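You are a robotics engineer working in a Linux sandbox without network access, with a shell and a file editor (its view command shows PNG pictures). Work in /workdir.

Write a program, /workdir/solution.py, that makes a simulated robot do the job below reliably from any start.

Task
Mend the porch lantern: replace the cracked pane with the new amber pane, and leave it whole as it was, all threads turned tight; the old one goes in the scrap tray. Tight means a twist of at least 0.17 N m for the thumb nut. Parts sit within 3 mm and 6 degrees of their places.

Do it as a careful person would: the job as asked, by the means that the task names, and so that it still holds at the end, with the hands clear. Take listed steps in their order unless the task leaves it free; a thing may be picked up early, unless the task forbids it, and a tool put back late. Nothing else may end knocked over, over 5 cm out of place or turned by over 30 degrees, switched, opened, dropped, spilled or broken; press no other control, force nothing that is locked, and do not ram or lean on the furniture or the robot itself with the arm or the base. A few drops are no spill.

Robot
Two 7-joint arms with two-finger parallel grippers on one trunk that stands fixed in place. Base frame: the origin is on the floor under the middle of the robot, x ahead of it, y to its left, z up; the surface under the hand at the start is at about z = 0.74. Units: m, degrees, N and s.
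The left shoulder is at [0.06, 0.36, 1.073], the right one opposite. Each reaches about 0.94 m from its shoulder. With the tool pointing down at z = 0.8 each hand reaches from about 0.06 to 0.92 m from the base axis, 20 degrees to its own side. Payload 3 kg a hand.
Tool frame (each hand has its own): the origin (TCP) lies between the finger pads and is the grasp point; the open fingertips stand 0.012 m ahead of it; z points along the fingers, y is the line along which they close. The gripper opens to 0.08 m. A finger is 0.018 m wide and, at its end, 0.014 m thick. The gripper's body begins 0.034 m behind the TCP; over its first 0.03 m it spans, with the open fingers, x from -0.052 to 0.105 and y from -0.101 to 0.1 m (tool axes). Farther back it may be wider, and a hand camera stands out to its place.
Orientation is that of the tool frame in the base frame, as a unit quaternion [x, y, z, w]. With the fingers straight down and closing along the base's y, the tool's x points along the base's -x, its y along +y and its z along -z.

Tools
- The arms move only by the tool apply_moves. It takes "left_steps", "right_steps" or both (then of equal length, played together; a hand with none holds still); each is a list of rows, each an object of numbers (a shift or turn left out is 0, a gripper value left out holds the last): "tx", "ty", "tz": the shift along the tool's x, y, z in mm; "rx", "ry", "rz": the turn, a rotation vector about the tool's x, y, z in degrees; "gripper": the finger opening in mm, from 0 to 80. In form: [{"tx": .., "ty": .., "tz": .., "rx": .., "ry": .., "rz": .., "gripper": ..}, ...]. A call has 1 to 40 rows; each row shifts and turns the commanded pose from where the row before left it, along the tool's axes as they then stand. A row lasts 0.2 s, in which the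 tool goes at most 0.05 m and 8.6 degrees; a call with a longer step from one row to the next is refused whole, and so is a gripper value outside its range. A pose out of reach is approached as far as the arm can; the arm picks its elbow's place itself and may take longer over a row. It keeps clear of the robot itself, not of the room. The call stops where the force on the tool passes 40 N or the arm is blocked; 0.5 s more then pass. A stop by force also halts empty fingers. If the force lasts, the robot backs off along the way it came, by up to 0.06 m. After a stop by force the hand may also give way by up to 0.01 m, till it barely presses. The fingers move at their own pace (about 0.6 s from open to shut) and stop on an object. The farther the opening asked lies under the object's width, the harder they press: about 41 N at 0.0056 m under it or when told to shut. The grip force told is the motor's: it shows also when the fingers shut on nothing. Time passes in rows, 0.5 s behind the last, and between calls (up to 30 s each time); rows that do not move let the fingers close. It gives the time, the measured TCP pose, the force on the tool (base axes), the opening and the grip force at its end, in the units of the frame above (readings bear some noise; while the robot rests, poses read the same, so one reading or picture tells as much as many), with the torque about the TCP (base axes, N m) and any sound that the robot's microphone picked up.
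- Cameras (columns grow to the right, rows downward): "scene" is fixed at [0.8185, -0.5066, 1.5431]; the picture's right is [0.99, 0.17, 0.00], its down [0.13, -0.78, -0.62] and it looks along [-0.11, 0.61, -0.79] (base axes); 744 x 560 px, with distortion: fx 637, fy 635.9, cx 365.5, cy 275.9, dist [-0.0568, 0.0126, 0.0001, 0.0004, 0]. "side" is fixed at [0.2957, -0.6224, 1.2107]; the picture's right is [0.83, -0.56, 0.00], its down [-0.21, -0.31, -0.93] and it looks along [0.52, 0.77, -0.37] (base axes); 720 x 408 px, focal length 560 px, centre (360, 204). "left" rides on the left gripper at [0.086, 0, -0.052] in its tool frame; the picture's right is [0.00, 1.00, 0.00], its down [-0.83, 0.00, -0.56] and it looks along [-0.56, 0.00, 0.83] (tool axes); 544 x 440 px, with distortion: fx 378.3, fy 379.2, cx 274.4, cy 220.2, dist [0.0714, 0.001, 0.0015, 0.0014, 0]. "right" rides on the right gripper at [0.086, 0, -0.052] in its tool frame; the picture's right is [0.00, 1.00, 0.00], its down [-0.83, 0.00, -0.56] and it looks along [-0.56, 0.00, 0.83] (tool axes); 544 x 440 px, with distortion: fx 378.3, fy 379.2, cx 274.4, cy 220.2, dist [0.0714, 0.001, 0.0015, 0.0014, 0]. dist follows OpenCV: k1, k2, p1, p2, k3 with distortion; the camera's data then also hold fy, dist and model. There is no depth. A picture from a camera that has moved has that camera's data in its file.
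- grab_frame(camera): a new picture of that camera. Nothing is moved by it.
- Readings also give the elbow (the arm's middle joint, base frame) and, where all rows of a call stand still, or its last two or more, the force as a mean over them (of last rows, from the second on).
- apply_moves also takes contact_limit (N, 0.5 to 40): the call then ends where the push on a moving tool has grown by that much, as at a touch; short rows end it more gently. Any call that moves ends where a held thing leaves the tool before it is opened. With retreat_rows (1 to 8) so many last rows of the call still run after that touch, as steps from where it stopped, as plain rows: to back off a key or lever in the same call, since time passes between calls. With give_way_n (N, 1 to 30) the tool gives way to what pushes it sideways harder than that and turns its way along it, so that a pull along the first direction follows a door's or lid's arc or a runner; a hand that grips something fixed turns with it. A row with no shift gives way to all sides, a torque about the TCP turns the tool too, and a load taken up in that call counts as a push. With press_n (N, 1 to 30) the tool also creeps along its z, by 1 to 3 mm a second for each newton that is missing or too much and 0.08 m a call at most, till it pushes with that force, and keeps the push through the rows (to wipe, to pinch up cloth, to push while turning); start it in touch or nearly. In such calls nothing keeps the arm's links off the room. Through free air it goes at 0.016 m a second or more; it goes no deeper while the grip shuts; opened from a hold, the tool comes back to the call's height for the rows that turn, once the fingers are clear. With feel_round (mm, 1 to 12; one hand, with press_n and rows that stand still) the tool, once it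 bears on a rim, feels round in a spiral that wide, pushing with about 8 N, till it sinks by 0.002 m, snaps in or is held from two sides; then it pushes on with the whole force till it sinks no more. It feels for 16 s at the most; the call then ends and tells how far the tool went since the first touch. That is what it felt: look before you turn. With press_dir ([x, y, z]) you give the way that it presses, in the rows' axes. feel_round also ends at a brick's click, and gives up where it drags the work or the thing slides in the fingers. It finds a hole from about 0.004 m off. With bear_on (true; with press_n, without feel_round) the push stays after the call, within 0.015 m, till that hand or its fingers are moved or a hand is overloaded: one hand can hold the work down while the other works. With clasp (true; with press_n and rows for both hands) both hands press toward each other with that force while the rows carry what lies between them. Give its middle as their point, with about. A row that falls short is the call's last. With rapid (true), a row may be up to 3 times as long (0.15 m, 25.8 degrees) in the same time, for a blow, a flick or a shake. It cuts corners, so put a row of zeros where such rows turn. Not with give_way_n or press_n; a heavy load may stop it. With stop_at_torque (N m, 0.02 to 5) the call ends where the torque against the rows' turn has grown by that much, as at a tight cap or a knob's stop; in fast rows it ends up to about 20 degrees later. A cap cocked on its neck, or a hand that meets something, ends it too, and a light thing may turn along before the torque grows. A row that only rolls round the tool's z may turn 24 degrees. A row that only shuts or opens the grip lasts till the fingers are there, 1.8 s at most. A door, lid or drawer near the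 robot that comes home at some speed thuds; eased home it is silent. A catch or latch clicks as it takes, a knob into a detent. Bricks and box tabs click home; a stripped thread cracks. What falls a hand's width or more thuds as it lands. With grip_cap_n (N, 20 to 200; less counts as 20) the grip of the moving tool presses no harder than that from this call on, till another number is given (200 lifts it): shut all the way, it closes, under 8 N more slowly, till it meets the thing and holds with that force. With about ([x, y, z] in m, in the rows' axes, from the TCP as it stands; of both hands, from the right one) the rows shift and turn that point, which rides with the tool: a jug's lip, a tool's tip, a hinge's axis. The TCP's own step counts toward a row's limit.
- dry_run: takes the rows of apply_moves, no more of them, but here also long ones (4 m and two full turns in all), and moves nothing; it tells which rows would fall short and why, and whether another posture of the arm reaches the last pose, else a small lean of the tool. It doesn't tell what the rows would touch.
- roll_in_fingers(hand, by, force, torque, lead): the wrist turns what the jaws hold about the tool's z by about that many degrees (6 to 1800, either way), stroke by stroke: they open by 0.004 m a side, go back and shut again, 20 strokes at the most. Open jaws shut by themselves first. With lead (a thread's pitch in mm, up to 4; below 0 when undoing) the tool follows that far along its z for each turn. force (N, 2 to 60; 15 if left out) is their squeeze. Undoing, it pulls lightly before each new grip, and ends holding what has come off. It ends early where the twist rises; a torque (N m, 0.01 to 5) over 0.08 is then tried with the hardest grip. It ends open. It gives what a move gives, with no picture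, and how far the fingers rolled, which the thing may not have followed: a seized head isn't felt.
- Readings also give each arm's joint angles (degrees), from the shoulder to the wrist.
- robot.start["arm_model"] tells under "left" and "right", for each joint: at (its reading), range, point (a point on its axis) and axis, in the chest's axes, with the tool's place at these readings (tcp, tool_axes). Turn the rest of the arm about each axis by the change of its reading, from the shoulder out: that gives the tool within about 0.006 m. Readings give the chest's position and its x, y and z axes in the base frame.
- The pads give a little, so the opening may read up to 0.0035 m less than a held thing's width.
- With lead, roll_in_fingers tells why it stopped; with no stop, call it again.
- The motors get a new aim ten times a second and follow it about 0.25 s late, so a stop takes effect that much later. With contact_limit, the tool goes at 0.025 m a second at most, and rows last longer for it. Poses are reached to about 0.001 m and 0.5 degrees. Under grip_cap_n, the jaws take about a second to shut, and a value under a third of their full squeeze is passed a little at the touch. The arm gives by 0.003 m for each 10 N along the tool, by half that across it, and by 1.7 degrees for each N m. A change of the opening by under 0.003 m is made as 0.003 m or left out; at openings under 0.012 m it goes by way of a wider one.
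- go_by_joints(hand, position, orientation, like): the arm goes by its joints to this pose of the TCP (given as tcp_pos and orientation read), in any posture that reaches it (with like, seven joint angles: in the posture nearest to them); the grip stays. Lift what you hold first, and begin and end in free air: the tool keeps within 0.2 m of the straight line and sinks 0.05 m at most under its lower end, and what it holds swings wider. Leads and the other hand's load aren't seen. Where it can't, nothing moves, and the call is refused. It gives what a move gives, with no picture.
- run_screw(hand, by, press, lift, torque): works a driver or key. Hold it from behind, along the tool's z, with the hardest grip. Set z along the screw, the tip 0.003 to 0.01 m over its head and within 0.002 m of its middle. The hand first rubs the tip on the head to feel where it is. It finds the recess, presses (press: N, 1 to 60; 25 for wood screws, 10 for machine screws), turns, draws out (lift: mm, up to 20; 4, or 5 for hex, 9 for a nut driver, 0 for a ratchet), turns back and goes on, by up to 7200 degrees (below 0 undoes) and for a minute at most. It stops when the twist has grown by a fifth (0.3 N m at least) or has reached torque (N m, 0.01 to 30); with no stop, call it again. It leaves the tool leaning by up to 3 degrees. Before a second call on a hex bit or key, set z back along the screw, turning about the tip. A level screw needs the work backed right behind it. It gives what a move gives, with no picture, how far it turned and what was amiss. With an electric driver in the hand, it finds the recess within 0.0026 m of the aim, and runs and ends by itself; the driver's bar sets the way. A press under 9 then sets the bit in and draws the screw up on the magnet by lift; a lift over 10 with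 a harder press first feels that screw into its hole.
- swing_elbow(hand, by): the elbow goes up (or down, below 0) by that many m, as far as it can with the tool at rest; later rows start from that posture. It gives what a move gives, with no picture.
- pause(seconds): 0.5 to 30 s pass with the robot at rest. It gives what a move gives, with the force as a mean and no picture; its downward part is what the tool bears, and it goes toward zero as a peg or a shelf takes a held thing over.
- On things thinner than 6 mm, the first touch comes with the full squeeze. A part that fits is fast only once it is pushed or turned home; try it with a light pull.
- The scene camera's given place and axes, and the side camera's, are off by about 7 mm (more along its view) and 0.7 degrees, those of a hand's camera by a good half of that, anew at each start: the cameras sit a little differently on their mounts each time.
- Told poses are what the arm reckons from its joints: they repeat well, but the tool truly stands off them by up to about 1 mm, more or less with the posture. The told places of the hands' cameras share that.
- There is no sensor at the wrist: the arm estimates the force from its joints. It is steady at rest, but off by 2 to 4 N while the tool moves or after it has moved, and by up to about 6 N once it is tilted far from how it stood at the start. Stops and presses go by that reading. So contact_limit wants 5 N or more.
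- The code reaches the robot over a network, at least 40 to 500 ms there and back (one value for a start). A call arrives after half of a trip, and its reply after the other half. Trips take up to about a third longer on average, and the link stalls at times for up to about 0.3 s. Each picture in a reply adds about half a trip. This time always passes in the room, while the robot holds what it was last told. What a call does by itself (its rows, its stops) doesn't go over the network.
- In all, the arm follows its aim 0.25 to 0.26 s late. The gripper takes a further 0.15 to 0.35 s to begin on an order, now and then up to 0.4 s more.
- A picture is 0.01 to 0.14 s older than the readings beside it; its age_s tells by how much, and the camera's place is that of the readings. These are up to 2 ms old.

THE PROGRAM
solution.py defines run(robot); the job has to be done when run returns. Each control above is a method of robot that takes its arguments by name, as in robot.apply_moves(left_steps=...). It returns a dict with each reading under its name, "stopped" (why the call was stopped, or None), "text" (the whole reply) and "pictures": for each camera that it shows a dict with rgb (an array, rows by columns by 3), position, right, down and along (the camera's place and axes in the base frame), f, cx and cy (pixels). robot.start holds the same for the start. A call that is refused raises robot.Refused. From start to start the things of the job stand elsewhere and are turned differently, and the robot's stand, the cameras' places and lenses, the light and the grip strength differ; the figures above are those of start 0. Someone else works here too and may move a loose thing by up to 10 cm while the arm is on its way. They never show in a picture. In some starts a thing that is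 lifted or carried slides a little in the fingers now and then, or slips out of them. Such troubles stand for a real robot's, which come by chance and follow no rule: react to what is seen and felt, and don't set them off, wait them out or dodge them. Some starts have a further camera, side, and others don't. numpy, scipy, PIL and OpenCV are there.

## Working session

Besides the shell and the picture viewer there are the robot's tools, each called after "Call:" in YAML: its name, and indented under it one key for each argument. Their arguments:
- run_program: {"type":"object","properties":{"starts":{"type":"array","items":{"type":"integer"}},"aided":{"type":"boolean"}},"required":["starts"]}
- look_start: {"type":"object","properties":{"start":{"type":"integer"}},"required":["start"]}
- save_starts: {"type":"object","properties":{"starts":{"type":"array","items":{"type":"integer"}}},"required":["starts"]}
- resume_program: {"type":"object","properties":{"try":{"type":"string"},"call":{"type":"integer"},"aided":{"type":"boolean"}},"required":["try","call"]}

Start 0 reads:
clock: 0.0
left_tcp_pos: [0.6136, 0.3148, 1.0656]
left_orientation: [0.0, 1.0, 0.0, 0.0]
left_wrist_force: [0.0, 0.0, 0.0]
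left_ft_torque: [0.0, 0.0, 0.0]
left_gripper_width: 0.08
left_grasp_force: 0.1
left_joint angles: [4.8, 1.6, -0.1, 117.4, 0.0, 61.0, 4.7]
left_elbow: [0.1511, 0.3529, 1.3869]
right_tcp_pos: [0.6178, -0.1867, 1.0637]
right_orientation: [0.0, 1.0, -0.001, -0.001]
right_wrist_force: [0.0, 0.0, 0.0]
right_ft_torque: [0.0, 0.0, 0.0]
right_gripper_width: 0.08
right_grasp_force: 0.0
right_joint angles: [12.4, 6.7, 5.1, 111.2, -0.7, 62.3, 17.7]
right_elbow: [0.174, -0.3281, 1.3771]
chest position: [-0.0, -0.0, 1.073]
chest axes: [[1.0, 0.0, 0.0], [0.0, 1.0, 0.0], [0.0, 0.0, 1.0]]
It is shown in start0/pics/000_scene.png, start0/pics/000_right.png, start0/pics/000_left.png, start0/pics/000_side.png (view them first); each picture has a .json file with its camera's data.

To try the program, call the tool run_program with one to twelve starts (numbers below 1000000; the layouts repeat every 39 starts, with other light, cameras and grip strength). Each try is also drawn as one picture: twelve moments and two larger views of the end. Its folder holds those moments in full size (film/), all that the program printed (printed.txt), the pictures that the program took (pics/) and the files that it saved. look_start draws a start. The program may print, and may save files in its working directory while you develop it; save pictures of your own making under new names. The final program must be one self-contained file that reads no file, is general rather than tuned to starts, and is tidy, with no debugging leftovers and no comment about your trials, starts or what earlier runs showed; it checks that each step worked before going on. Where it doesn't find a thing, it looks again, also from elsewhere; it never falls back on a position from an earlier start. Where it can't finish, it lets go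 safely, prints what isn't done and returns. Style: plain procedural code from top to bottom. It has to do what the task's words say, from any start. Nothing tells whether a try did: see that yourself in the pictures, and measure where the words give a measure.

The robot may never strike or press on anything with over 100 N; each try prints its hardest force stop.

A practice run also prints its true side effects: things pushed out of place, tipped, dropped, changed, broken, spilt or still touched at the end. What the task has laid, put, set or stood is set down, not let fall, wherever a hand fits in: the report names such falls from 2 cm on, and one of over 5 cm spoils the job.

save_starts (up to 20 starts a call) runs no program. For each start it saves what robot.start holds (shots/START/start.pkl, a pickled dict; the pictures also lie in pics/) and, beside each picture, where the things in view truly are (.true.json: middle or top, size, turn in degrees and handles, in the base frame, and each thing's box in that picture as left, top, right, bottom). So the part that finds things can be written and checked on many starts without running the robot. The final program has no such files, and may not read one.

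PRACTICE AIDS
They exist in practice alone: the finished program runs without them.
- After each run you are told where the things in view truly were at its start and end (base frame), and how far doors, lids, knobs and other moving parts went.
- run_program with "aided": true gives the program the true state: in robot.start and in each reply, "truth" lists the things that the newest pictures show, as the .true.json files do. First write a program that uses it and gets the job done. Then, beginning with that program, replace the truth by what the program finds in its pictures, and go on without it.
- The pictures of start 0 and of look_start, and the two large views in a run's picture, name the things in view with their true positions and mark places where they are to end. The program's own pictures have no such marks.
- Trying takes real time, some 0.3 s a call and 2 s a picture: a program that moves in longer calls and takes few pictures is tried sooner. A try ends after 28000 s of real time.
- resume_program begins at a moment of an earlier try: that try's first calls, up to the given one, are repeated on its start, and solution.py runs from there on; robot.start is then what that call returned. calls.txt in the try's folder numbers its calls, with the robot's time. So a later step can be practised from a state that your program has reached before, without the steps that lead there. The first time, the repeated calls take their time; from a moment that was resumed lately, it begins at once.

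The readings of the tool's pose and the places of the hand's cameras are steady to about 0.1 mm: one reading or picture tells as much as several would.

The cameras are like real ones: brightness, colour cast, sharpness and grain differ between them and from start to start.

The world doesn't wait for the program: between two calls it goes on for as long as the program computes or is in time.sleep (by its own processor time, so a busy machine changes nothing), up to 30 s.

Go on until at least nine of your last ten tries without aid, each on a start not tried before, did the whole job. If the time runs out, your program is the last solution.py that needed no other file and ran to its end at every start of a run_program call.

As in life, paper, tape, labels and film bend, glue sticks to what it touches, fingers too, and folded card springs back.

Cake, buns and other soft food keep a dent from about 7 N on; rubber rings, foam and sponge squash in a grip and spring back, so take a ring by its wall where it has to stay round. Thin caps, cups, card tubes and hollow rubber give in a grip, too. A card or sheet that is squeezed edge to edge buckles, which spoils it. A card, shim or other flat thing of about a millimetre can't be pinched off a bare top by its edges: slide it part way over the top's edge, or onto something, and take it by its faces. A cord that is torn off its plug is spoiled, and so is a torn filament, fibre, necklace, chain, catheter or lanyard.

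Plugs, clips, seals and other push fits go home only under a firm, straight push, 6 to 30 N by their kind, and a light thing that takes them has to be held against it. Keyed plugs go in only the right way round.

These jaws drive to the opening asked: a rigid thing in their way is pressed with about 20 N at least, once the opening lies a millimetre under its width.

```bash
cd /workdir; ls -laR . | head -50; cat start0/pics/*.json; nproc; free -g; python3 -c "import cv2, scipy, numpy; print(cv2.__version__, scipy.__version__, numpy.__version__)"
```

```text
.:
total 16
drwxr-xr-x  4 agent agent 4096 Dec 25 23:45 .
drwxr-xr-x 22 root  root  4096 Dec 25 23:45 ..
drwxr-xr-x  2 agent agent 4096 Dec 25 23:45 pics
drwxr-xr-x  3 agent agent 4096 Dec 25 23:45 start0

./pics:
total 8
drwxr-xr-x 2 agent agent 4096 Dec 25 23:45 .
drwxr-xr-x 4 agent agent 4096 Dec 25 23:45 ..

./start0:
total 12
drwxr-xr-x 3 agent agent 4096 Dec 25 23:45 .
drwxr-xr-x 4 agent agent 4096 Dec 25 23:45 ..
drwxr-xr-x 2 agent agent 4096 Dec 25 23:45 pics

./start0/pics:
total 1440
drwxr-xr-x 2 agent agent   4096 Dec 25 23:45 .
drwxr-xr-x 3 agent agent   4096 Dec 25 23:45 ..
-rw-r--r-- 1 agent agent    271 Jan  1  1970 000_left.json
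-rw-r--r-- 1 agent agent 275133 Jan  1  1970 000_left.png
-rw-r--r-- 1 agent agent    271 Jan  1  1970 000_right.json
-rw-r--r-- 1 agent agent 263390 Jan  1  1970 000_right.png
-rw-r--r-- 1 agent agent    276 Jan  1  1970 000_scene.json
-rw-r--r-- 1 agent agent 477158 Jan  1  1970 000_scene.png
-rw-r--r-- 1 agent agent    196 Jan  1  1970 000_side.json
-rw-r--r-- 1 agent agent 421923 Jan  1  1970 000_side.png
{"position": [0.5271, 0.3153, 1.1184], "right": [0.0003, 1.0, 0.0021], "down": [0.8259, -0.0014, 0.5638], "along": [0.5638, 0.0015, -0.8259], "f": 378.3, "cx": 274.4, "cy": 220.2, "fy": 379.2, "dist": [0.0714, 0.001, 0.0015, 0.0014, 0], "model": "radial", "age_s": 0.022}{"position": [0.5304, -0.1864, 1.1149], "right": [-0.0004, 1.0, 0.0007], "down": [0.8271, -0.0001, 0.562], "along": [0.562, 0.0009, -0.8271], "f": 378.3, "cx": 274.4, "cy": 220.2, "fy": 379.2, "dist": [0.0714, 0.001, 0.0015, 0.0014, 0], "model": "radial", "age_s": 0.021}{"position": [0.8185, -0.5066, 1.5431], "right": [0.9854, 0.1705, 0.0], "down": [0.1342, -0.7757, -0.6167], "along": [-0.1051, 0.6076, -0.7872], "f": 637.0, "cx": 365.5, "cy": 275.9, "fy": 635.9, "dist": [-0.0568, 0.0126, 0.0001, 0.0004, 0], "model": "radial", "age_s": 0.085}{"position": [0.2957, -0.6224, 1.2107], "right": [0.8251, -0.5649, 0.0], "down": [-0.21, -0.3067, -0.9283], "along": [0.5244, 0.766, -0.3717], "f": 560.5, "cx": 360.0, "cy": 204.0, "age_s": 0.114}2
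               total        used        free      shared  buff/cache   available
Mem:               3           0           3           0           0           3
Swap:              0           0           0
4.12.0 1.16.1 2.3.5
```

View /workdir/start0/pics/000_scene.png

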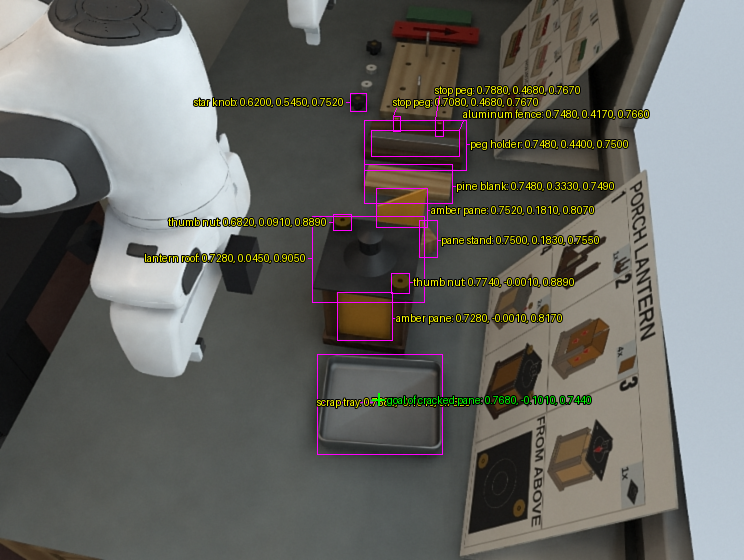

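View /workdir/start0/pics/000_right.png

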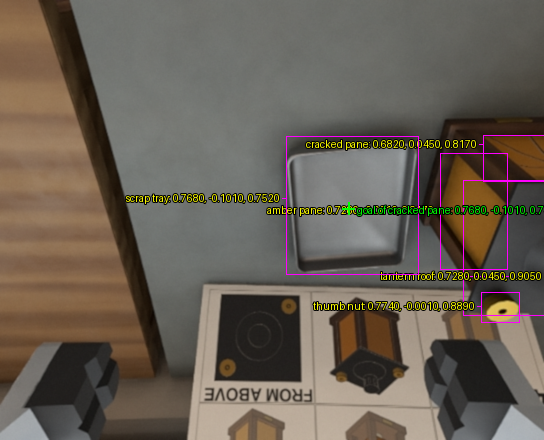

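View /workdir/start0/pics/000_left.png

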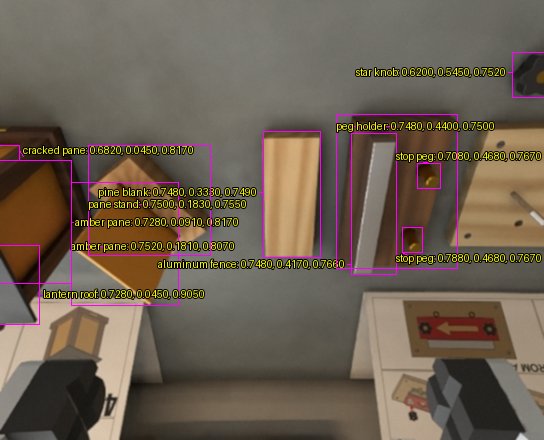

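View /workdir/start0/pics/000_side.png

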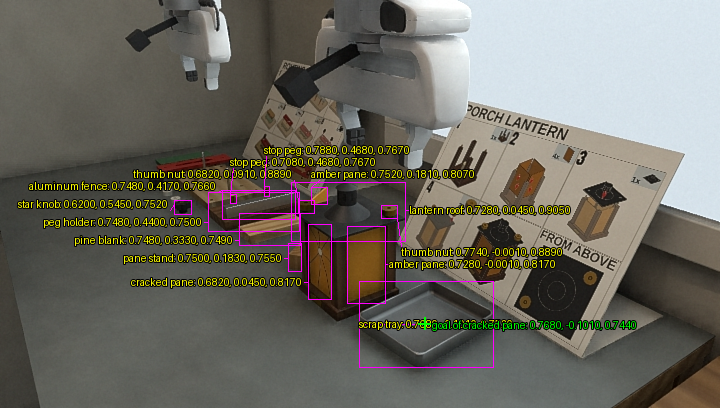

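Call:
save_starts:
  starts: [0,1,2,3,4,5,6,7,8,9,10,11,12,13,14,15,16,17,18,19]

```text
shots/0: start.pkl, pics/000_scene.true.json, pics/000_right.true.json, pics/000_left.true.json, pics/000_side.true.json
shots/1: start.pkl, pics/000_scene.true.json, pics/000_right.true.json, pics/000_left.true.json, pics/000_side.true.json
shots/2: start.pkl, pics/000_scene.true.json, pics/000_right.true.json, pics/000_left.true.json, pics/000_side.true.json
shots/3: start.pkl, pics/000_scene.true.json, pics/000_right.true.json, pics/000_left.true.json, pics/000_side.true.json
shots/4: start.pkl, pics/000_scene.true.json, pics/000_right.true.json, pics/000_left.true.json, pics/000_side.true.json
shots/5: start.pkl, pics/000_scene.true.json, pics/000_right.true.json, pics/000_left.true.json, pics/000_side.true.json
shots/6: start.pkl, pics/000_scene.true.json, pics/000_right.true.json, pics/000_left.true.json, pics/000_side.true.json
shots/7: start.pkl, pics/000_scene.true.json, pics/000_right.true.json, pics/000_left.true.json, pics/000_side.true.json
shots/8: start.pkl, pics/000_scene.true.json, pics/000_right.true.json, pics/000_left.true.json, pics/000_side.true.json
shots/9: start.pkl, pics/000_scene.true.json, pics/000_right.true.json, pics/000_left.true.json, pics/000_side.true.json
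shots/10: start.pkl, pics/000_scene.true.json, pics/000_right.true.json, pics/000_left.true.json, pics/000_side.true.json
shots/11: start.pkl, pics/000_scene.true.json, pics/000_right.true.json, pics/000_left.true.json, pics/000_side.true.json
shots/12: start.pkl, pics/000_scene.true.json, pics/000_right.true.json, pics/000_left.true.json, pics/000_side.true.json
shots/13: start.pkl, pics/000_scene.true.json, pics/000_right.true.json, pics/000_left.true.json, pics/000_side.true.json
shots/14: start.pkl, pics/000_scene.true.json, pics/000_right.true.json, pics/000_left.true.json, pics/000_side.true.json
shots/15: start.pkl, pics/000_scene.true.json, pics/000_right.true.json, pics/000_left.true.json, pics/000_side.true.json
shots/16: start.pkl, pics/000_scene.true.json, pics/000_right.true.json, pics/000_left.true.json, pics/000_side.true.json
shots/17: start.pkl, pics/000_scene.true.json, pics/000_right.true.json, pics/000_left.true.json, pics/000_side.true.json
shots/18: start.pkl, pics/000_scene.true.json, pics/000_right.true.json, pics/000_left.true.json, pics/000_side.true.json
shots/19: start.pkl, pics/000_scene.true.json, pics/000_right.true.json, pics/000_left.true.json, pics/000_side.true.json
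```

Call:
save_starts:
  starts: [20,21,22,23,24,25,26,27,28,29,30,31,32,33,34,35,36,37,38]

```text
shots/20: start.pkl, pics/000_scene.true.json, pics/000_right.true.json, pics/000_left.true.json, pics/000_side.true.json
shots/21: start.pkl, pics/000_scene.true.json, pics/000_right.true.json, pics/000_left.true.json, pics/000_side.true.json
shots/22: start.pkl, pics/000_scene.true.json, pics/000_right.true.json, pics/000_left.true.json, pics/000_side.true.json
shots/23: start.pkl, pics/000_scene.true.json, pics/000_right.true.json, pics/000_left.true.json, pics/000_side.true.json
shots/24: start.pkl, pics/000_scene.true.json, pics/000_right.true.json, pics/000_left.true.json, pics/000_side.true.json
shots/25: start.pkl, pics/000_scene.true.json, pics/000_right.true.json, pics/000_left.true.json, pics/000_side.true.json
shots/26: start.pkl, pics/000_scene.true.json, pics/000_right.true.json, pics/000_left.true.json, pics/000_side.true.json
shots/27: start.pkl, pics/000_scene.true.json, pics/000_right.true.json, pics/000_left.true.json, pics/000_side.true.json
shots/28: start.pkl, pics/000_scene.true.json, pics/000_right.true.json, pics/000_left.true.json, pics/000_side.true.json
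shots/29: start.pkl, pics/000_scene.true.json, pics/000_right.true.json, pics/000_left.true.json, pics/000_side.true.json
shots/30: start.pkl, pics/000_scene.true.json, pics/000_right.true.json, pics/000_left.true.json, pics/000_side.true.json
shots/31: start.pkl, pics/000_scene.true.json, pics/000_right.true.json, pics/000_left.true.json, pics/000_side.true.json
shots/32: start.pkl, pics/000_scene.true.json, pics/000_right.true.json, pics/000_left.true.json, pics/000_side.true.json
shots/33: start.pkl, pics/000_scene.true.json, pics/000_right.true.json, pics/000_left.true.json, pics/000_side.true.json
shots/34: start.pkl, pics/000_scene.true.json, pics/000_right.true.json, pics/000_left.true.json, pics/000_side.true.json
shots/35: start.pkl, pics/000_scene.true.json, pics/000_right.true.json, pics/000_left.true.json, pics/000_side.true.json
shots/36: start.pkl, pics/000_scene.true.json, pics/000_right.true.json, pics/000_left.true.json, pics/000_side.true.json
shots/37: start.pkl, pics/000_scene.true.json, pics/000_right.true.json, pics/000_left.true.json, pics/000_side.true.json
shots/38: start.pkl, pics/000_scene.true.json, pics/000_right.true.json, pics/000_left.true.json, pics/000_side.true.json
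```

```bash
cd /workdir; ls shots/0 shots/0/pics; cat shots/0/pics/000_scene.true.json; echo; python3 -c "
import pickle
d=pickle.load(open('shots/0/start.pkl','rb'))
for k,v in d.items():
    if k=='pictures':
        for c,p in v.items(): print(c,{a:(b.shape if a=='rgb' else b) for a,b in p.items()})
    else: print(k,v)
"
```

```text
shots/0:
pics
start.pkl

shots/0/pics:
000_left.json
000_left.png
000_left.true.json
000_right.json
000_right.png
000_right.true.json
000_scene.json
000_scene.png
000_scene.true.json
000_side.json
000_side.png
000_side.true.json
{"time_s": 0.0, "things": [{"name": "amber pane", "centre": [0.752, 0.181, 0.807], "size": [0.083, 0.003, 0.119], "yaw": 36.0, "tilt": 3, "foot_top_z": [0.748, 0.867], "box": [376, 188, 427, 227]}, {"name": "amber pane", "centre": [0.728, -0.001, 0.817], "size": [0.083, 0.003, 0.119], "yaw": 0.0, "tilt": 0, "foot_top_z": [0.758, 0.877], "box": [337, 292, 392, 340]}, {"name": "amber pane", "centre": [0.728, 0.091, 0.817], "size": [0.083, 0.003, 0.119], "yaw": -180.0, "tilt": 0, "foot_top_z": [0.758, 0.877]}, {"name": "lantern roof", "centre": [0.728, 0.045, 0.905], "size": [0.128, 0.128, 0.054], "yaw": -90.0, "tilt": 0, "foot_top_z": [0.878, 0.932], "box": [312, 216, 424, 302]}, {"name": "thumb nut", "centre": [0.682, 0.091, 0.889], "size": [0.024, 0.024, 0.014], "yaw": -90.0, "tilt": 0, "foot_top_z": [0.882, 0.896], "box": [333, 214, 351, 230]}, {"name": "thumb nut", "centre": [0.774, -0.001, 0.889], "size": [0.024, 0.024, 0.014], "yaw": -90.0, "tilt": 0, "foot_top_z": [0.882, 0.896], "box": [391, 273, 409, 293]}, {"name": "cracked pane", "centre": [0.682, 0.045, 0.817], "size": [0.083, 0.003, 0.119], "yaw": -90.0, "tilt": 0, "foot_top_z": [0.758, 0.877]}, {"name": "scrap tray", "top": [0.768, -0.101, 0.744], "size":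 [0.124, 0.154], "yaw": 95.0}, {"name": "aluminum fence", "centre": [0.748, 0.417, 0.766], "size": [0.16, 0.02, 0.035], "yaw": 0.0, "tilt": 0, "foot_top_z": [0.749, 0.784], "box": [371, 130, 459, 156]}, {"name": "pine blank", "centre": [0.748, 0.333, 0.749], "size": [0.15, 0.056, 0.019], "yaw": 0.0, "tilt": 0, "foot_top_z": [0.74, 0.759], "box": [364, 164, 452, 203]}, {"name": "stop peg", "centre": [0.708, 0.468, 0.767], "size": [0.012, 0.012, 0.04], "yaw": -90.0, "tilt": 0, "foot_top_z": [0.747, 0.787], "box": [393, 116, 400, 131]}, {"name": "scrap tray", "centre": [0.768, -0.101, 0.752], "size": [0.13, 0.16, 0.025], "yaw": 95.0, "tilt": 0, "foot_top_z": [0.74, 0.765], "box": [317, 354, 442, 454]}, {"name": "pane stand", "centre": [0.75, 0.183, 0.755], "size": [0.11, 0.06, 0.03], "yaw": 36.0, "tilt": 0, "foot_top_z": [0.74, 0.77], "box": [419, 220, 437, 257]}, {"name": "peg holder", "centre": [0.748, 0.44, 0.75], "size": [0.094, 0.18, 0.02], "yaw": -90.0, "tilt": 0, "foot_top_z": [0.74, 0.76], "box": [364, 120, 466, 170]}, {"name": "stop peg", "centre": [0.788, 0.468, 0.767], "size": [0.012, 0.012, 0.04], "yaw": -90.0, "tilt": 0, "foot_top_z": [0.747, 0.787], "box": [435, 120, 443, 136]}, {"name": "star knob", "centre": [0.62, 0.545, 0.752], "size": [0.036, 0.032, 0.024], "yaw": 90.0, "tilt": 0, "foot_top_z": [0.74, 0.764], "box": [350, 93, 366, 111]}]}
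stopped None
text clock: 0.0
left_tcp_pos: [0.6136, 0.3148, 1.0656]
left_orientation: [0.0, 1.0, 0.0, 0.0]
left_wrist_force: [0.0, 0.0, 0.0]
left_ft_torque: [0.0, 0.0, 0.0]
left_gripper_width: 0.08
left_grasp_force: 0.1
left_joint angles: [4.8, 1.6, -0.1, 117.4, 0.0, 61.0, 4.7]
left_elbow: [0.1511, 0.3529, 1.3869]
right_tcp_pos: [0.6178, -0.1867, 1.0637]
right_orientation: [0.0, 1.0, -0.001, -0.001]
right_wrist_force: [0.0, 0.0, 0.0]
right_ft_torque: [0.0, 0.0, 0.0]
right_gripper_width: 0.08
right_grasp_force: 0.0
right_joint angles: [12.4, 6.7, 5.1, 111.2, -0.7, 62.3, 17.7]
right_elbow: [0.174, -0.3281, 1.3771]
chest position: [-0.0, -0.0, 1.073]
chest axes: [[1.0, 0.0, 0.0], [0.0, 1.0, 0.0], [0.0, 0.0, 1.0]]
clock 0.0
left_tcp_pos [0.6136, 0.3148, 1.0656]
left_orientation [0.0, 1.0, 0.0, 0.0]
left_wrist_force [0.0, 0.0, 0.0]
left_ft_torque [0.0, 0.0, 0.0]
left_gripper_width 0.08
left_grasp_force 0.1
left_joint angles [4.8, 1.6, -0.1, 117.4, 0.0, 61.0, 4.7]
left_elbow [0.1511, 0.3529, 1.3869]
right_tcp_pos [0.6178, -0.1867, 1.0637]
right_orientation [0.0, 1.0, -0.001, -0.001]
right_wrist_force [0.0, 0.0, 0.0]
right_ft_torque [0.0, 0.0, 0.0]
right_gripper_width 0.08
right_grasp_force 0.0
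right_joint angles [12.4, 6.7, 5.1, 111.2, -0.7, 62.3, 17.7]
right_elbow [0.174, -0.3281, 1.3771]
chest position [-0.0, -0.0, 1.073]
chest axes [[1.0, 0.0, 0.0], [0.0, 1.0, 0.0], [0.0, 0.0, 1.0]]
scene {'position': array([ 0.8185, -0.5066,  1.5431]), 'right': array([0.9854, 0.1705, 0.    ]), 'down': array([ 0.1342, -0.7757, -0.6167]), 'along': array([-0.1051,  0.6076, -0.7872]), 'f': 637.0, 'cx': 365.5, 'cy': 275.9, 'fy': 635.9, 'dist': array([-0.0568,  0.0126,  0.0001,  0.0004,  0.    ]), 'model': 'radial', 'age_s': 0.085, 'rgb': (560, 744, 3)}
right {'position': array([ 0.5304, -0.1864,  1.1149]), 'right': array([-4.e-04,  1.e+00,  7.e-04]), 'down': array([ 8.271e-01, -1.000e-04,  5.620e-01]), 'along': array([ 0.562 ,  0.0009, -0.8271]), 'f': 378.3, 'cx': 274.4, 'cy': 220.2, 'fy': 379.2, 'dist': array([0.0714, 0.001 , 0.0015, 0.0014, 0.    ]), 'model': 'radial', 'age_s': 0.021, 'rgb': (440, 544, 3)}
left {'position': array([0.5271, 0.3153, 1.1184]), 'right': array([3.0e-04, 1.0e+00, 2.1e-03]), 'down': array([ 0.8259, -0.0014,  0.5638]), 'along': array([ 0.5638,  0.0015, -0.8259]), 'f': 378.3, 'cx': 274.4, 'cy': 220.2, 'fy': 379.2, 'dist': array([0.0714, 0.001 , 0.0015, 0.0014, 0.    ]), 'model': 'radial', 'age_s': 0.022, 'rgb': (440, 544, 3)}
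side {'position': array([ 0.2957, -0.6224,  1.2107]), 'right': array([ 0.8251, -0.5649,  0.    ]), 'down': array([-0.21  , -0.3067, -0.9283]), 'along': array([ 0.5244,  0.766 , -0.3717]), 'f': 560.5, 'cx': 360.0, 'cy': 204.0, 'age_s': 0.114, 'rgb': (408, 720, 3)}
arm_model {'left': {'at': [4.8, 1.64, -0.14, 117.37, -0.01, 60.97, 4.68], 'range': [[-164.0, 164.0], [-99.0, 99.0], [-164.0, 164.0], [6.0, 174.0], [-164.0, 164.0], [-33.0, 179.0], [-209.0, 119.0]], 'point': [[0.06, 0.36, 0.0], [0.06, 0.36, 0.0], [0.069, 0.3592, 0.3159], [0.1512, 0.3525, 0.3135], [0.5258, 0.3219, 0.1995], [0.5258, 0.3219, 0.1995], [0.6136, 0.3148, 0.0925]], 'axis': [[0.0, 0.0, -1.0], [0.0837, 0.9965, 0.0], [-0.0285, 0.0024, -0.9996], [0.0814, 0.9967, 0.0001], [-0.8717, 0.0712, 0.4849], [0.0815, 0.9967, 0.0002], [-0.0005, -0.0002, 1.0]], 'slides': [False, False, False, False, False, False, False], 'tcp': [0.6136, 0.3148, -0.0075], 'tool_axes': [[-1.0, -0.0002, -0.0005], [-0.0002, 1.0, 0.0002], [0.0005, 0.0002, -1.0]]}, 'right': {'at': [12.4, 6.65, 5.05, 111.19, -0.72, 62.28, 17.73], 'range': [[-164.0, 164.0], [-99.0, 99.0], [-164.0, 164.0], [6.0, 174.0], [-164.0, 164.0], [-33.0, 179.0], [-209.0, 119.0]], 'point': [[0.06, -0.36, 0.0], [0.06, -0.36, 0.0], [0.0958, -0.3521, 0.3139], [0.1739, -0.3275, 0.3043], [0.5344, -0.2133, 0.1981], [0.5344, -0.2133, 0.1981], [0.618, -0.1866, 0.091]], 'axis': [[0.0, 0.0, 1.0], [-0.2147, 0.9767, 0.0], [0.1132, 0.0249, 0.9933], [-0.2993, 0.9541, 0.0102], [0.8424, 0.2693, -0.4667], [-0.3049, 0.9524, -0.0009], [-0.0014, -0.0014, -1.0]], 'slides': [False, False, False, False, False, False, False], 'tcp': [0.6179, -0.1868, -0.009], 'tool_axes': [[-1.0, -0.0004, 0.0014], [-0.0004, 1.0, -0.0014], [-0.0014, -0.0014, -1.0]]}}
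```

```bash
cd /workdir; cat > summ.py <<'E'
import json,glob,pickle,numpy as np
for s in range(39):
    th={}
    for f in glob.glob(f'shots/{s}/pics/*.true.json'):
        for t in json.load(open(f))['things']:
            if 'centre' in t: th[(t['name'],tuple(t['centre']))]=t
    d=pickle.load(open(f'shots/{s}/start.pkl','rb'))
    print('==',s,list(d['pictures']),d['left_tcp_pos'],d['right_tcp_pos'],d['chest position'],np.round(d['pictures']['scene']['position'],2))
    for k in sorted(th):
        t=th[k]
        if t['name'] in('lantern roof','cracked pane','pane stand','scrap tray','thumb nut') or (t['name']=='amber pane' and t['tilt']>0):
            print('   ',t['name'],t['centre'],t['size'],t['yaw'],t['tilt'])
    print('    others',sorted(set(k[0] for k in th)-{'lantern roof','cracked pane','pane stand','scrap tray','thumb nut','amber pane'}))
E
python3 summ.py | head -200
```

```text
== 0 ['scene', 'right', 'left', 'side'] [0.6136, 0.3148, 1.0656] [0.6178, -0.1867, 1.0637] [-0.0, -0.0, 1.073] [ 0.82 -0.51  1.54]
    amber pane [0.752, 0.181, 0.807] [0.083, 0.003, 0.119] 36.0 3
    cracked pane [0.682, 0.045, 0.817] [0.083, 0.003, 0.119] -90.0 0
    lantern roof [0.728, 0.045, 0.905] [0.128, 0.128, 0.054] -90.0 0
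    pane stand [0.75, 0.183, 0.755] [0.11, 0.06, 0.03] 36.0 0
    scrap tray [0.768, -0.101, 0.752] [0.13, 0.16, 0.025] 95.0 0
    thumb nut [0.682, 0.091, 0.889] [0.024, 0.024, 0.014] -90.0 0
    thumb nut [0.774, -0.001, 0.889] [0.024, 0.024, 0.014] -90.0 0
    others ['aluminum fence', 'peg holder', 'pine blank', 'star knob', 'stop peg']
== 1 ['scene', 'right', 'left', 'side'] [0.5966, 0.3233, 1.1452] [0.5113, -0.1969, 1.1472] [0.0001, 0.0, 1.073] [ 0.89 -0.5   1.54]
    amber pane [0.634, 0.169, 0.807] [0.083, 0.003, 0.119] -22.0 3
    cracked pane [0.632, 0.045, 0.817] [0.083, 0.003, 0.119] -90.0 0
    lantern roof [0.678, 0.045, 0.905] [0.128, 0.128, 0.054] -90.0 0
    pane stand [0.635, 0.172, 0.755] [0.11, 0.06, 0.03] -22.0 0
    scrap tray [0.708, -0.19, 0.752] [0.13, 0.16, 0.025] -90.0 0
    thumb nut [0.632, 0.091, 0.889] [0.024, 0.024, 0.014] -90.0 0
    thumb nut [0.724, -0.001, 0.889] [0.024, 0.024, 0.014] -90.0 0
    others ['aluminum fence', 'peg holder', 'pine blank', 'stop peg']
== 2 ['scene', 'right', 'left', 'side'] [0.5991, 0.1392, 1.1482] [0.5717, -0.2889, 1.121] [-0.0, -0.0002, 1.0731] [ 0.54 -0.78  1.44]
    amber pane [0.672, 0.105, 0.807] [0.083, 0.003, 0.119] 5.0 3
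    cracked pane [0.732, -0.055, 0.817] [0.083, 0.003, 0.119] -90.0 0
    lantern roof [0.778, -0.055, 0.905] [0.128, 0.128, 0.054] -90.0 0
    pane stand [0.672, 0.108, 0.755] [0.11, 0.06, 0.03] 5.0 0
    scrap tray [0.808, -0.29, 0.752] [0.13, 0.16, 0.025] -90.0 0
    thumb nut [0.732, -0.009, 0.889] [0.024, 0.024, 0.014] -90.0 0
    thumb nut [0.824, -0.101, 0.889] [0.024, 0.024, 0.014] -90.0 0
    others []
== 3 ['scene', 'right', 'left', 'side'] [0.4997, 0.2153, 1.0746] [0.5847, -0.243, 1.1556] [-0.0, 0.0, 1.073] [0.33 0.79 1.71]
    amber pane [0.722, 0.175, 0.807] [0.083, 0.003, 0.119] 35.0 3
    cracked pane [0.632, 0.045, 0.817] [0.083, 0.003, 0.119] -90.0 0
    lantern roof [0.678, 0.045, 0.905] [0.128, 0.128, 0.054] -90.0 0
    pane stand [0.72, 0.178, 0.755] [0.11, 0.06, 0.03] 35.0 0
    scrap tray [0.708, -0.19, 0.752] [0.13, 0.16, 0.025] -90.0 0
    thumb nut [0.632, 0.091, 0.889] [0.024, 0.024, 0.014] -90.0 0
    thumb nut [0.724, -0.001, 0.889] [0.024, 0.024, 0.014] -90.0 0
    others ['aluminum fence', 'lantern frame', 'peg holder', 'pine blank', 'stop peg']
== 4 ['scene', 'right', 'left', 'side'] [0.6238, 0.2963, 1.0978] [0.5599, -0.2745, 1.142] [0.0002, -0.0001, 1.0729] [ 0.56 -0.61  1.48]
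    amber pane [0.705, 0.167, 0.807] [0.083, 0.003, 0.119] 18.0 3
    cracked pane [0.682, 0.045, 0.817] [0.083, 0.003, 0.119] -90.0 0
    lantern roof [0.728, 0.045, 0.905] [0.128, 0.128, 0.054] -90.0 0
    pane stand [0.704, 0.17, 0.755] [0.11, 0.06, 0.03] 18.0 0
    thumb nut [0.682, 0.091, 0.889] [0.024, 0.024, 0.014] -90.0 0
    thumb nut [0.774, -0.001, 0.889] [0.024, 0.024, 0.014] -90.0 0
    others ['aluminum fence', 'lantern frame', 'peg holder', 'pine blank', 'star knob', 'stop peg']
== 5 ['scene', 'right', 'left', 'side'] [0.5087, 0.2229, 1.1529] [0.5468, -0.2027, 1.1103] [-0.0001, 0.0001, 1.0731] [ 0.68 -0.87  1.72]
    amber pane [0.755, 0.154, 0.807] [0.083, 0.003, 0.119] 2.0 3
    cracked pane [0.632, 0.045, 0.817] [0.083, 0.003, 0.119] -90.0 0
    lantern roof [0.678, 0.045, 0.905] [0.128, 0.128, 0.054] -90.0 0
    scrap tray [0.708, -0.19, 0.752] [0.13, 0.16, 0.025] -90.0 0
    thumb nut [0.632, 0.091, 0.889] [0.024, 0.024, 0.014] -90.0 0
    thumb nut [0.724, -0.001, 0.889] [0.024, 0.024, 0.014] -90.0 0
    others ['lantern frame']
== 6 ['scene', 'right', 'left', 'side'] [0.5891, 0.3078, 1.0569] [0.5089, -0.1778, 1.0551] [-0.0001, -0.0001, 1.073] [ 0.85 -0.57  1.46]
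    amber pane [0.831, 0.262, 0.807] [0.083, 0.003, 0.119] 2.0 3
    cracked pane [0.732, 0.095, 0.817] [0.083, 0.003, 0.119] -90.0 0
    lantern roof [0.778, 0.095, 0.905] [0.128, 0.128, 0.054] -90.0 0
    pane stand [0.831, 0.265, 0.755] [0.11, 0.06, 0.03] 2.0 0
    scrap tray [0.808, -0.14, 0.752] [0.13, 0.16, 0.025] -90.0 0
    thumb nut [0.732, 0.141, 0.889] [0.024, 0.024, 0.014] -90.0 0
    thumb nut [0.824, 0.049, 0.889] [0.024, 0.024, 0.014] -90.0 0
    others ['aluminum fence', 'lantern frame', 'peg holder', 'pine blank', 'star knob', 'stop peg']
== 7 ['scene', 'right', 'left', 'side'] [0.51, 0.2992, 1.1371] [0.6067, -0.2285, 1.0599] [-0.0001, 0.0001, 1.0731] [0.86 0.5  1.59]
    amber pane [0.766, 0.242, 0.807] [0.083, 0.003, 0.119] 3.0 3
    cracked pane [0.632, 0.045, 0.817] [0.083, 0.003, 0.119] -90.0 0
    lantern roof [0.678, 0.045, 0.905] [0.128, 0.128, 0.054] -90.0 0
    scrap tray [0.708, -0.19, 0.752] [0.13, 0.16, 0.025] -90.0 0
    thumb nut [0.632, 0.091, 0.889] [0.024, 0.024, 0.014] -90.0 0
    thumb nut [0.724, -0.001, 0.889] [0.024, 0.024, 0.014] -90.0 0
    others ['aluminum fence', 'lantern frame', 'lantern leaflet', 'pine blank', 'stop peg']
== 8 ['scene', 'right', 'left', 'side'] [0.5437, 0.1977, 1.0725] [0.5537, -0.1868, 1.0619] [0.0001, 0.0001, 1.073] [ 0.61 -0.65  1.51]
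    amber pane [0.652, 0.191, 0.807] [0.083, 0.003, 0.119] -16.0 3
    cracked pane [0.632, -0.005, 0.817] [0.083, 0.003, 0.119] -90.0 0
    lantern roof [0.678, -0.005, 0.905] [0.128, 0.128, 0.054] -90.0 0
    pane stand [0.653, 0.194, 0.755] [0.11, 0.06, 0.03] -16.0 0
    scrap tray [0.708, -0.24, 0.752] [0.13, 0.16, 0.025] -90.0 0
    thumb nut [0.632, 0.041, 0.889] [0.024, 0.024, 0.014] -90.0 0
    thumb nut [0.724, -0.051, 0.889] [0.024, 0.024, 0.014] -90.0 0
    others ['aluminum fence', 'lantern frame', 'peg holder', 'pine blank', 'stop peg']
== 9 ['scene', 'right', 'left', 'side'] [0.5649, 0.2543, 1.0966] [0.55, -0.2035, 1.0532] [0.0001, -0.0001, 1.0729] [-0.07 -0.73  1.51]
    amber pane [0.727, 0.18, 0.807] [0.083, 0.003, 0.119] 26.0 3
    cracked pane [0.632, 0.045, 0.817] [0.083, 0.003, 0.119] -90.0 0
    lantern roof [0.678, 0.045, 0.905] [0.128, 0.128, 0.054] -90.0 0
    pane stand [0.725, 0.182, 0.755] [0.11, 0.06, 0.03] 26.0 0
    scrap tray [0.708, -0.19, 0.752] [0.13, 0.16, 0.025] -90.0 0
    thumb nut [0.632, 0.091, 0.889] [0.024, 0.024, 0.014] -90.0 0
    thumb nut [0.724, -0.001, 0.889] [0.024, 0.024, 0.014] -90.0 0
    others ['aluminum fence', 'lantern frame', 'peg holder', 'pine blank', 'stop peg']
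== 10 ['scene', 'right', 'left', 'side'] [0.5076, 0.2775, 1.1212] [0.5862, -0.1746, 1.1182] [-0.0001, -0.0002, 1.073] [0.53 0.47 1.6 ]
    amber pane [0.828, 0.26, 0.807] [0.083, 0.003, 0.119] 1.0 3
    cracked pane [0.732, 0.095, 0.817] [0.083, 0.003, 0.119] -90.0 0
    lantern roof [0.778, 0.095, 0.905] [0.128, 0.128, 0.054] -90.0 0
    scrap tray [0.808, -0.14, 0.752] [0.13, 0.16, 0.025] -90.0 0
    thumb nut [0.732, 0.141, 0.889] [0.024, 0.024, 0.014] -90.0 0
    thumb nut [0.824, 0.049, 0.889] [0.024, 0.024, 0.014] -90.0 0
    others []
== 11 ['scene', 'right', 'left', 'side'] [0.603, 0.2938, 1.0929] [0.5047, -0.2179, 1.1527] [0.0001, -0.0002, 1.0729] [ 0.26 -0.61  1.37]
    amber pane [0.801, 0.171, 0.807] [0.083, 0.003, 0.119] -28.0 3
    cracked pane [0.632, 0.045, 0.817] [0.083, 0.003, 0.119] -90.0 0
    lantern roof [0.678, 0.045, 0.905] [0.128, 0.128, 0.054] -90.0 0
    pane stand [0.802, 0.173, 0.755] [0.11, 0.06, 0.03] -28.0 0
    thumb nut [0.632, 0.091, 0.889] [0.024, 0.024, 0.014] -90.0 0
    thumb nut [0.724, -0.001, 0.889] [0.024, 0.024, 0.014] -90.0 0
    others ['aluminum fence', 'lantern frame', 'peg holder', 'pine blank', 'star knob', 'stop peg']
== 12 ['scene', 'right', 'left', 'side'] [0.5051, 0.1408, 1.0828] [0.5433, -0.2553, 1.1275] [0.0001, -0.0002, 1.073] [0.95 0.34 1.56]
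    amber pane [0.712, 0.105, 0.807] [0.083, 0.003, 0.119] -2.0 3
    cracked pane [0.682, -0.055, 0.817] [0.083, 0.003, 0.119] -90.0 0
    lantern roof [0.728, -0.055, 0.905] [0.128, 0.128, 0.054] -90.0 0
    pane stand [0.712, 0.108, 0.755] [0.11, 0.06, 0.03] -2.0 0
    scrap tray [0.758, -0.29, 0.752] [0.13, 0.16, 0.025] -90.0 0
    thumb nut [0.682, -0.009, 0.889] [0.024, 0.024, 0.014] -90.0 0
    thumb nut [0.774, -0.101, 0.889] [0.024, 0.024, 0.014] -90.0 0
    others ['aluminum fence', 'lantern frame', 'pine blank', 'stop peg']
== 13 ['scene', 'right', 'left', 'side'] [0.4516, 0.2432, 1.1217] [0.5863, -0.2361, 1.1089] [0.0001, -0.0, 1.073] [0.43 0.44 1.59]
    amber pane [0.676, 0.179, 0.807] [0.083, 0.003, 0.119] -28.0 3
    cracked pane [0.682, 0.045, 0.817] [0.083, 0.003, 0.119] -90.0 0
    lantern roof [0.728, 0.045, 0.905] [0.128, 0.128, 0.054] -90.0 0
    pane stand [0.678, 0.181, 0.755] [0.11, 0.06, 0.03] -28.0 0
    scrap tray [0.758, -0.19, 0.752] [0.13, 0.16, 0.025] -90.0 0
    thumb nut [0.682, 0.091, 0.889] [0.024, 0.024, 0.014] -90.0 0
    thumb nut [0.774, -0.001, 0.889] [0.024, 0.024, 0.014] -90.0 0
    others []
== 14 ['scene', 'right', 'left', 'side'] [0.5987, 0.2584, 1.1274] [0.5001, -0.2009, 1.133] [-0.0001, -0.0, 1.0731] [0.92 0.48 1.54]
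    amber pane [0.754, 0.196, 0.807] [0.083, 0.003, 0.119] 10.0 3
    cracked pane [0.632, 0.045, 0.817] [0.083, 0.003, 0.119] -90.0 0
    lantern roof [0.678, 0.045, 0.905] [0.128, 0.128, 0.054] -90.0 0
    pane stand [0.754, 0.199, 0.755] [0.11, 0.06, 0.03] 10.0 0
    scrap tray [0.708, -0.19, 0.752] [0.13, 0.16, 0.025] -90.0 0
    thumb nut [0.632, 0.091, 0.889] [0.024, 0.024, 0.014] -90.0 0
    thumb nut [0.724, -0.001, 0.889] [0.024, 0.024, 0.014] -90.0 0
    others ['aluminum fence', 'lantern frame', 'peg holder', 'pine blank', 'stop peg']
== 15 ['scene', 'right', 'left', 'side'] [0.6004, 0.2201, 1.0692] [0.4724, -0.2074, 1.0606] [0.0001, -0.0001, 1.073] [ 0.92 -0.55  1.47]
    amber pane [0.677, 0.212, 0.807] [0.083, 0.003, 0.119] -2.0 3
    cracked pane [0.632, 0.045, 0.817] [0.083, 0.003, 0.119] -90.0 0
    lantern roof [0.678, 0.045, 0.905] [0.128, 0.128, 0.054] -90.0 0
    pane stand [0.678, 0.215, 0.755] [0.11, 0.06, 0.03] -2.0 0
    scrap tray [0.708, -0.19, 0.752] [0.13, 0.16, 0.025] -90.0 0
    thumb nut [0.632, 0.091, 0.889] [0.024, 0.024, 0.014] -90.0 0
    thumb nut [0.724, -0.001, 0.889] [0.024, 0.024, 0.014] -90.0 0
    others ['aluminum fence', 'lantern frame', 'peg holder', 'pine blank', 'stop peg']
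== 16 ['scene', 'right', 'left', 'side'] [0.4834, 0.2782, 1.1123] [0.607, -0.2528, 1.0655] [-0.0001, 0.0001, 1.0728] [ 0.88 -0.5   1.55]
    amber pane [0.594, 0.219, 0.807] [0.083, 0.003, 0.119] 4.0 3
    cracked pane [0.632, 0.045, 0.817] [0.083, 0.003, 0.119] -90.0 0
    lantern roof [0.678, 0.045, 0.905] [0.128, 0.128, 0.054] -90.0 0
    pane stand [0.593, 0.222, 0.755] [0.11, 0.06, 0.03] 4.0 0
    scrap tray [0.708, -0.19, 0.752] [0.13, 0.16, 0.025] -90.0 0
    thumb nut [0.632, 0.091, 0.889] [0.024, 0.024, 0.014] -90.0 0
    thumb nut [0.724, -0.001, 0.889] [0.024, 0.024, 0.014] -90.0 0
    others ['aluminum fence', 'lantern frame', 'pine blank', 'stop peg']
== 17 ['scene', 'right', 'left', 'side'] [0.5518, 0.3814, 1.0947] [0.5375, -0.0923, 1.1447] [0.0, 0.0001, 1.0729] [ 0.91 -0.31  1.62]
    amber pane [0.793, 0.333, 0.807] [0.083, 0.003, 0.119] -4.0 3
    cracked pane [0.632, 0.145, 0.817] [0.083, 0.003, 0.119] -90.0 0
    lantern roof [0.678, 0.145, 0.905] [0.128, 0.128, 0.054] -90.0 0
    pane stand [0.793, 0.336, 0.755] [0.11, 0.06, 0.03] -4.0 0
    thumb nut [0.632, 0.191, 0.889] [0.024, 0.024, 0.014] -90.0 0
    thumb nut [0.724, 0.099, 0.889] [0.024, 0.024, 0.014] -90.0 0
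    others ['aluminum fence', 'lantern frame', 'peg holder', 'pine blank', 'stop peg']
== 18 ['scene', 'right', 'left', 'side'] [0.5212, 0.2479, 1.141] [0.5774, -0.1603, 1.0904] [-0.0002, -0.0001, 1.073] [0.81 0.53 1.58]
    amber pane [0.775, 0.282, 0.807] [0.083, 0.003, 0.119] -29.0 3
    cracked pane [0.632, 0.095, 0.817] [0.083, 0.003, 0.119] -90.0 0
    lantern roof [0.678, 0.095, 0.905] [0.128, 0.128, 0.054] -90.0 0
    scrap tray [0.708, -0.14, 0.752] [0.13, 0.16, 0.025] -90.0 0
    thumb nut [0.632, 0.141, 0.889] [0.024, 0.024, 0.014] -90.0 0
    thumb nut [0.724, 0.049, 0.889] [0.024, 0.024, 0.014] -90.0 0
    others ['lantern frame', 'lantern leaflet']
== 19 ['scene', 'right', 'left', 'side'] [0.4384, 0.3419, 1.1062] [0.5024, -0.1245, 1.098] [0.0001, -0.0001, 1.073] [0.46 0.74 1.39]
    amber pane [0.695, 0.287, 0.807] [0.083, 0.003, 0.119] -14.0 3
    cracked pane [0.632, 0.145, 0.817] [0.083, 0.003, 0.119] -90.0 0
    lantern roof [0.678, 0.145, 0.905] [0.128, 0.128, 0.054] -90.0 0
    pane stand [0.696, 0.289, 0.755] [0.11, 0.06, 0.03] -14.0 0
    scrap tray [0.708, -0.09, 0.752] [0.13, 0.16, 0.025] -90.0 0
    thumb nut [0.632, 0.191, 0.889] [0.024, 0.024, 0.014] -90.0 0
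    thumb nut [0.724, 0.099, 0.889] [0.024, 0.024, 0.014] -90.0 0
    others []
== 20 ['scene', 'right', 'left', 'side'] [0.5812, 0.2515, 1.0575] [0.5497, -0.2766, 1.0742] [0.0, 0.0, 1.0731] [ 0.83 -0.55  1.57]
    amber pane [0.594, 0.19, 0.807] [0.083, 0.003, 0.119] 7.0 3
    cracked pane [0.632, -0.005, 0.817] [0.083, 0.003, 0.119] -90.0 0
    lantern roof [0.678, -0.005, 0.905] [0.128, 0.128, 0.054] -90.0 0
    pane stand [0.594, 0.193, 0.755] [0.11, 0.06, 0.03] 7.0 0
    scrap tray [0.708, -0.24, 0.752] [0.13, 0.16, 0.025] -90.0 0
    thumb nut [0.632, 0.041, 0.889] [0.024, 0.024, 0.014] -90.0 0
    thumb nut [0.724, -0.051, 0.889] [0.024, 0.024, 0.014] -90.0 0
    others ['aluminum fence', 'peg holder', 'pine blank', 'star knob', 'stop peg']
== 21 ['scene', 'right', 'left', 'side'] [0.4699, 0.3262, 1.0626] [0.5676, -0.1704, 1.1573] [-0.0002, -0.0, 1.0729] [0.46 0.49 1.61]
    amber pane [0.781, 0.274, 0.807] [0.083, 0.003, 0.119] 23.0 3
    cracked pane [0.682, 0.095, 0.817] [0.083, 0.003, 0.119] -90.0 0
    lantern roof [0.728, 0.095, 0.905] [0.128, 0.128, 0.054] -90.0 0
    pane stand [0.779, 0.277, 0.755] [0.11, 0.06, 0.03] 23.0 0
    thumb nut [0.682, 0.141, 0.889] [0.024, 0.024, 0.014] -90.0 0
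    thumb nut [0.774, 0.049, 0.889] [0.024, 0.024, 0.014] -90.0 0
    others ['aluminum fence', 'peg holder', 'pine blank', 'star knob', 'stop peg']
== 22 ['scene', 'right', 'left', 'side'] [0.5786, 0.3458, 1.0638] [0.5654, -0.2239, 1.135] [-0.0001, -0.0002, 1.0729] [0.9  0.68 1.42]
    amber pane [0.663, 0.271, 0.807] [0.083, 0.003, 0.119] -32.0 3
    cracked pane [0.632, 0.095, 0.817] [0.083, 0.003, 0.119] -90.0 0
    lantern roof [0.678, 0.095, 0.905] [0.128, 0.128, 0.054] -90.0 0
    pane stand [0.665, 0.274, 0.755] [0.11, 0.06, 0.03] -32.0 0
    thumb nut [0.632, 0.141, 0.889] [0.024, 0.024, 0.014] -90.0 0
    thumb nut [0.724, 0.049, 0.889] [0.024, 0.024, 0.014] -90.0 0
    others ['aluminum fence', 'lantern frame', 'peg holder', 'pine blank', 'stop peg']
== 23 ['scene', 'right', 'left', 'side'] [0.5192, 0.1962, 1.0674] [0.6027, -0.344, 1.1494] [0.0003, 0.0001, 1.073] [0.92 0.42 1.52]
    amber pane [0.725, 0.192, 0.807] [0.083, 0.003, 0.119] -15.0 3Traceback (most recent call last):
  File "/workdir/summ.py", line 12, in <module>
    print('   ',t['name'],t['centre'],t['size'],t['yaw'],t['tilt'])
    ~~~~~^^^^^^^^^^^^^^^^^^^^^^^^^^^^^^^^^^^^^^^^^^^^^^^^^^^^^^^^^^
BrokenPipeError: [Errno 32] Broken pipe
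```

```bash
cd /workdir; cat > mont.py <<'E'
import sys,pickle,numpy as np,cv2
cam=sys.argv[1]; ss=list(map(int,sys.argv[3:])); ims=[]
for s in ss:
    d=pickle.load(open(f'shots/{s}/start.pkl','rb'))
    im=d['pictures'][cam]['rgb'][:,:,::-1].copy()
    im=cv2.resize(im,(620,int(620*im.shape[0]/im.shape[1])),interpolation=cv2.INTER_AREA)
    cv2.putText(im,str(s),(5,25),0,0.9,(0,255,255),2); ims.append(im)
while len(ims)%3: ims.append(ims[0]*0)
cv2.imwrite(sys.argv[2],np.vstack([np.hstack(ims[i:i+3]) for i in range(0,len(ims),3)]))
E
mkdir -p v; python3 mont.py scene v/m1.png 0 1 2 3 4 5 6 7 8
```

```text
(no output)
```

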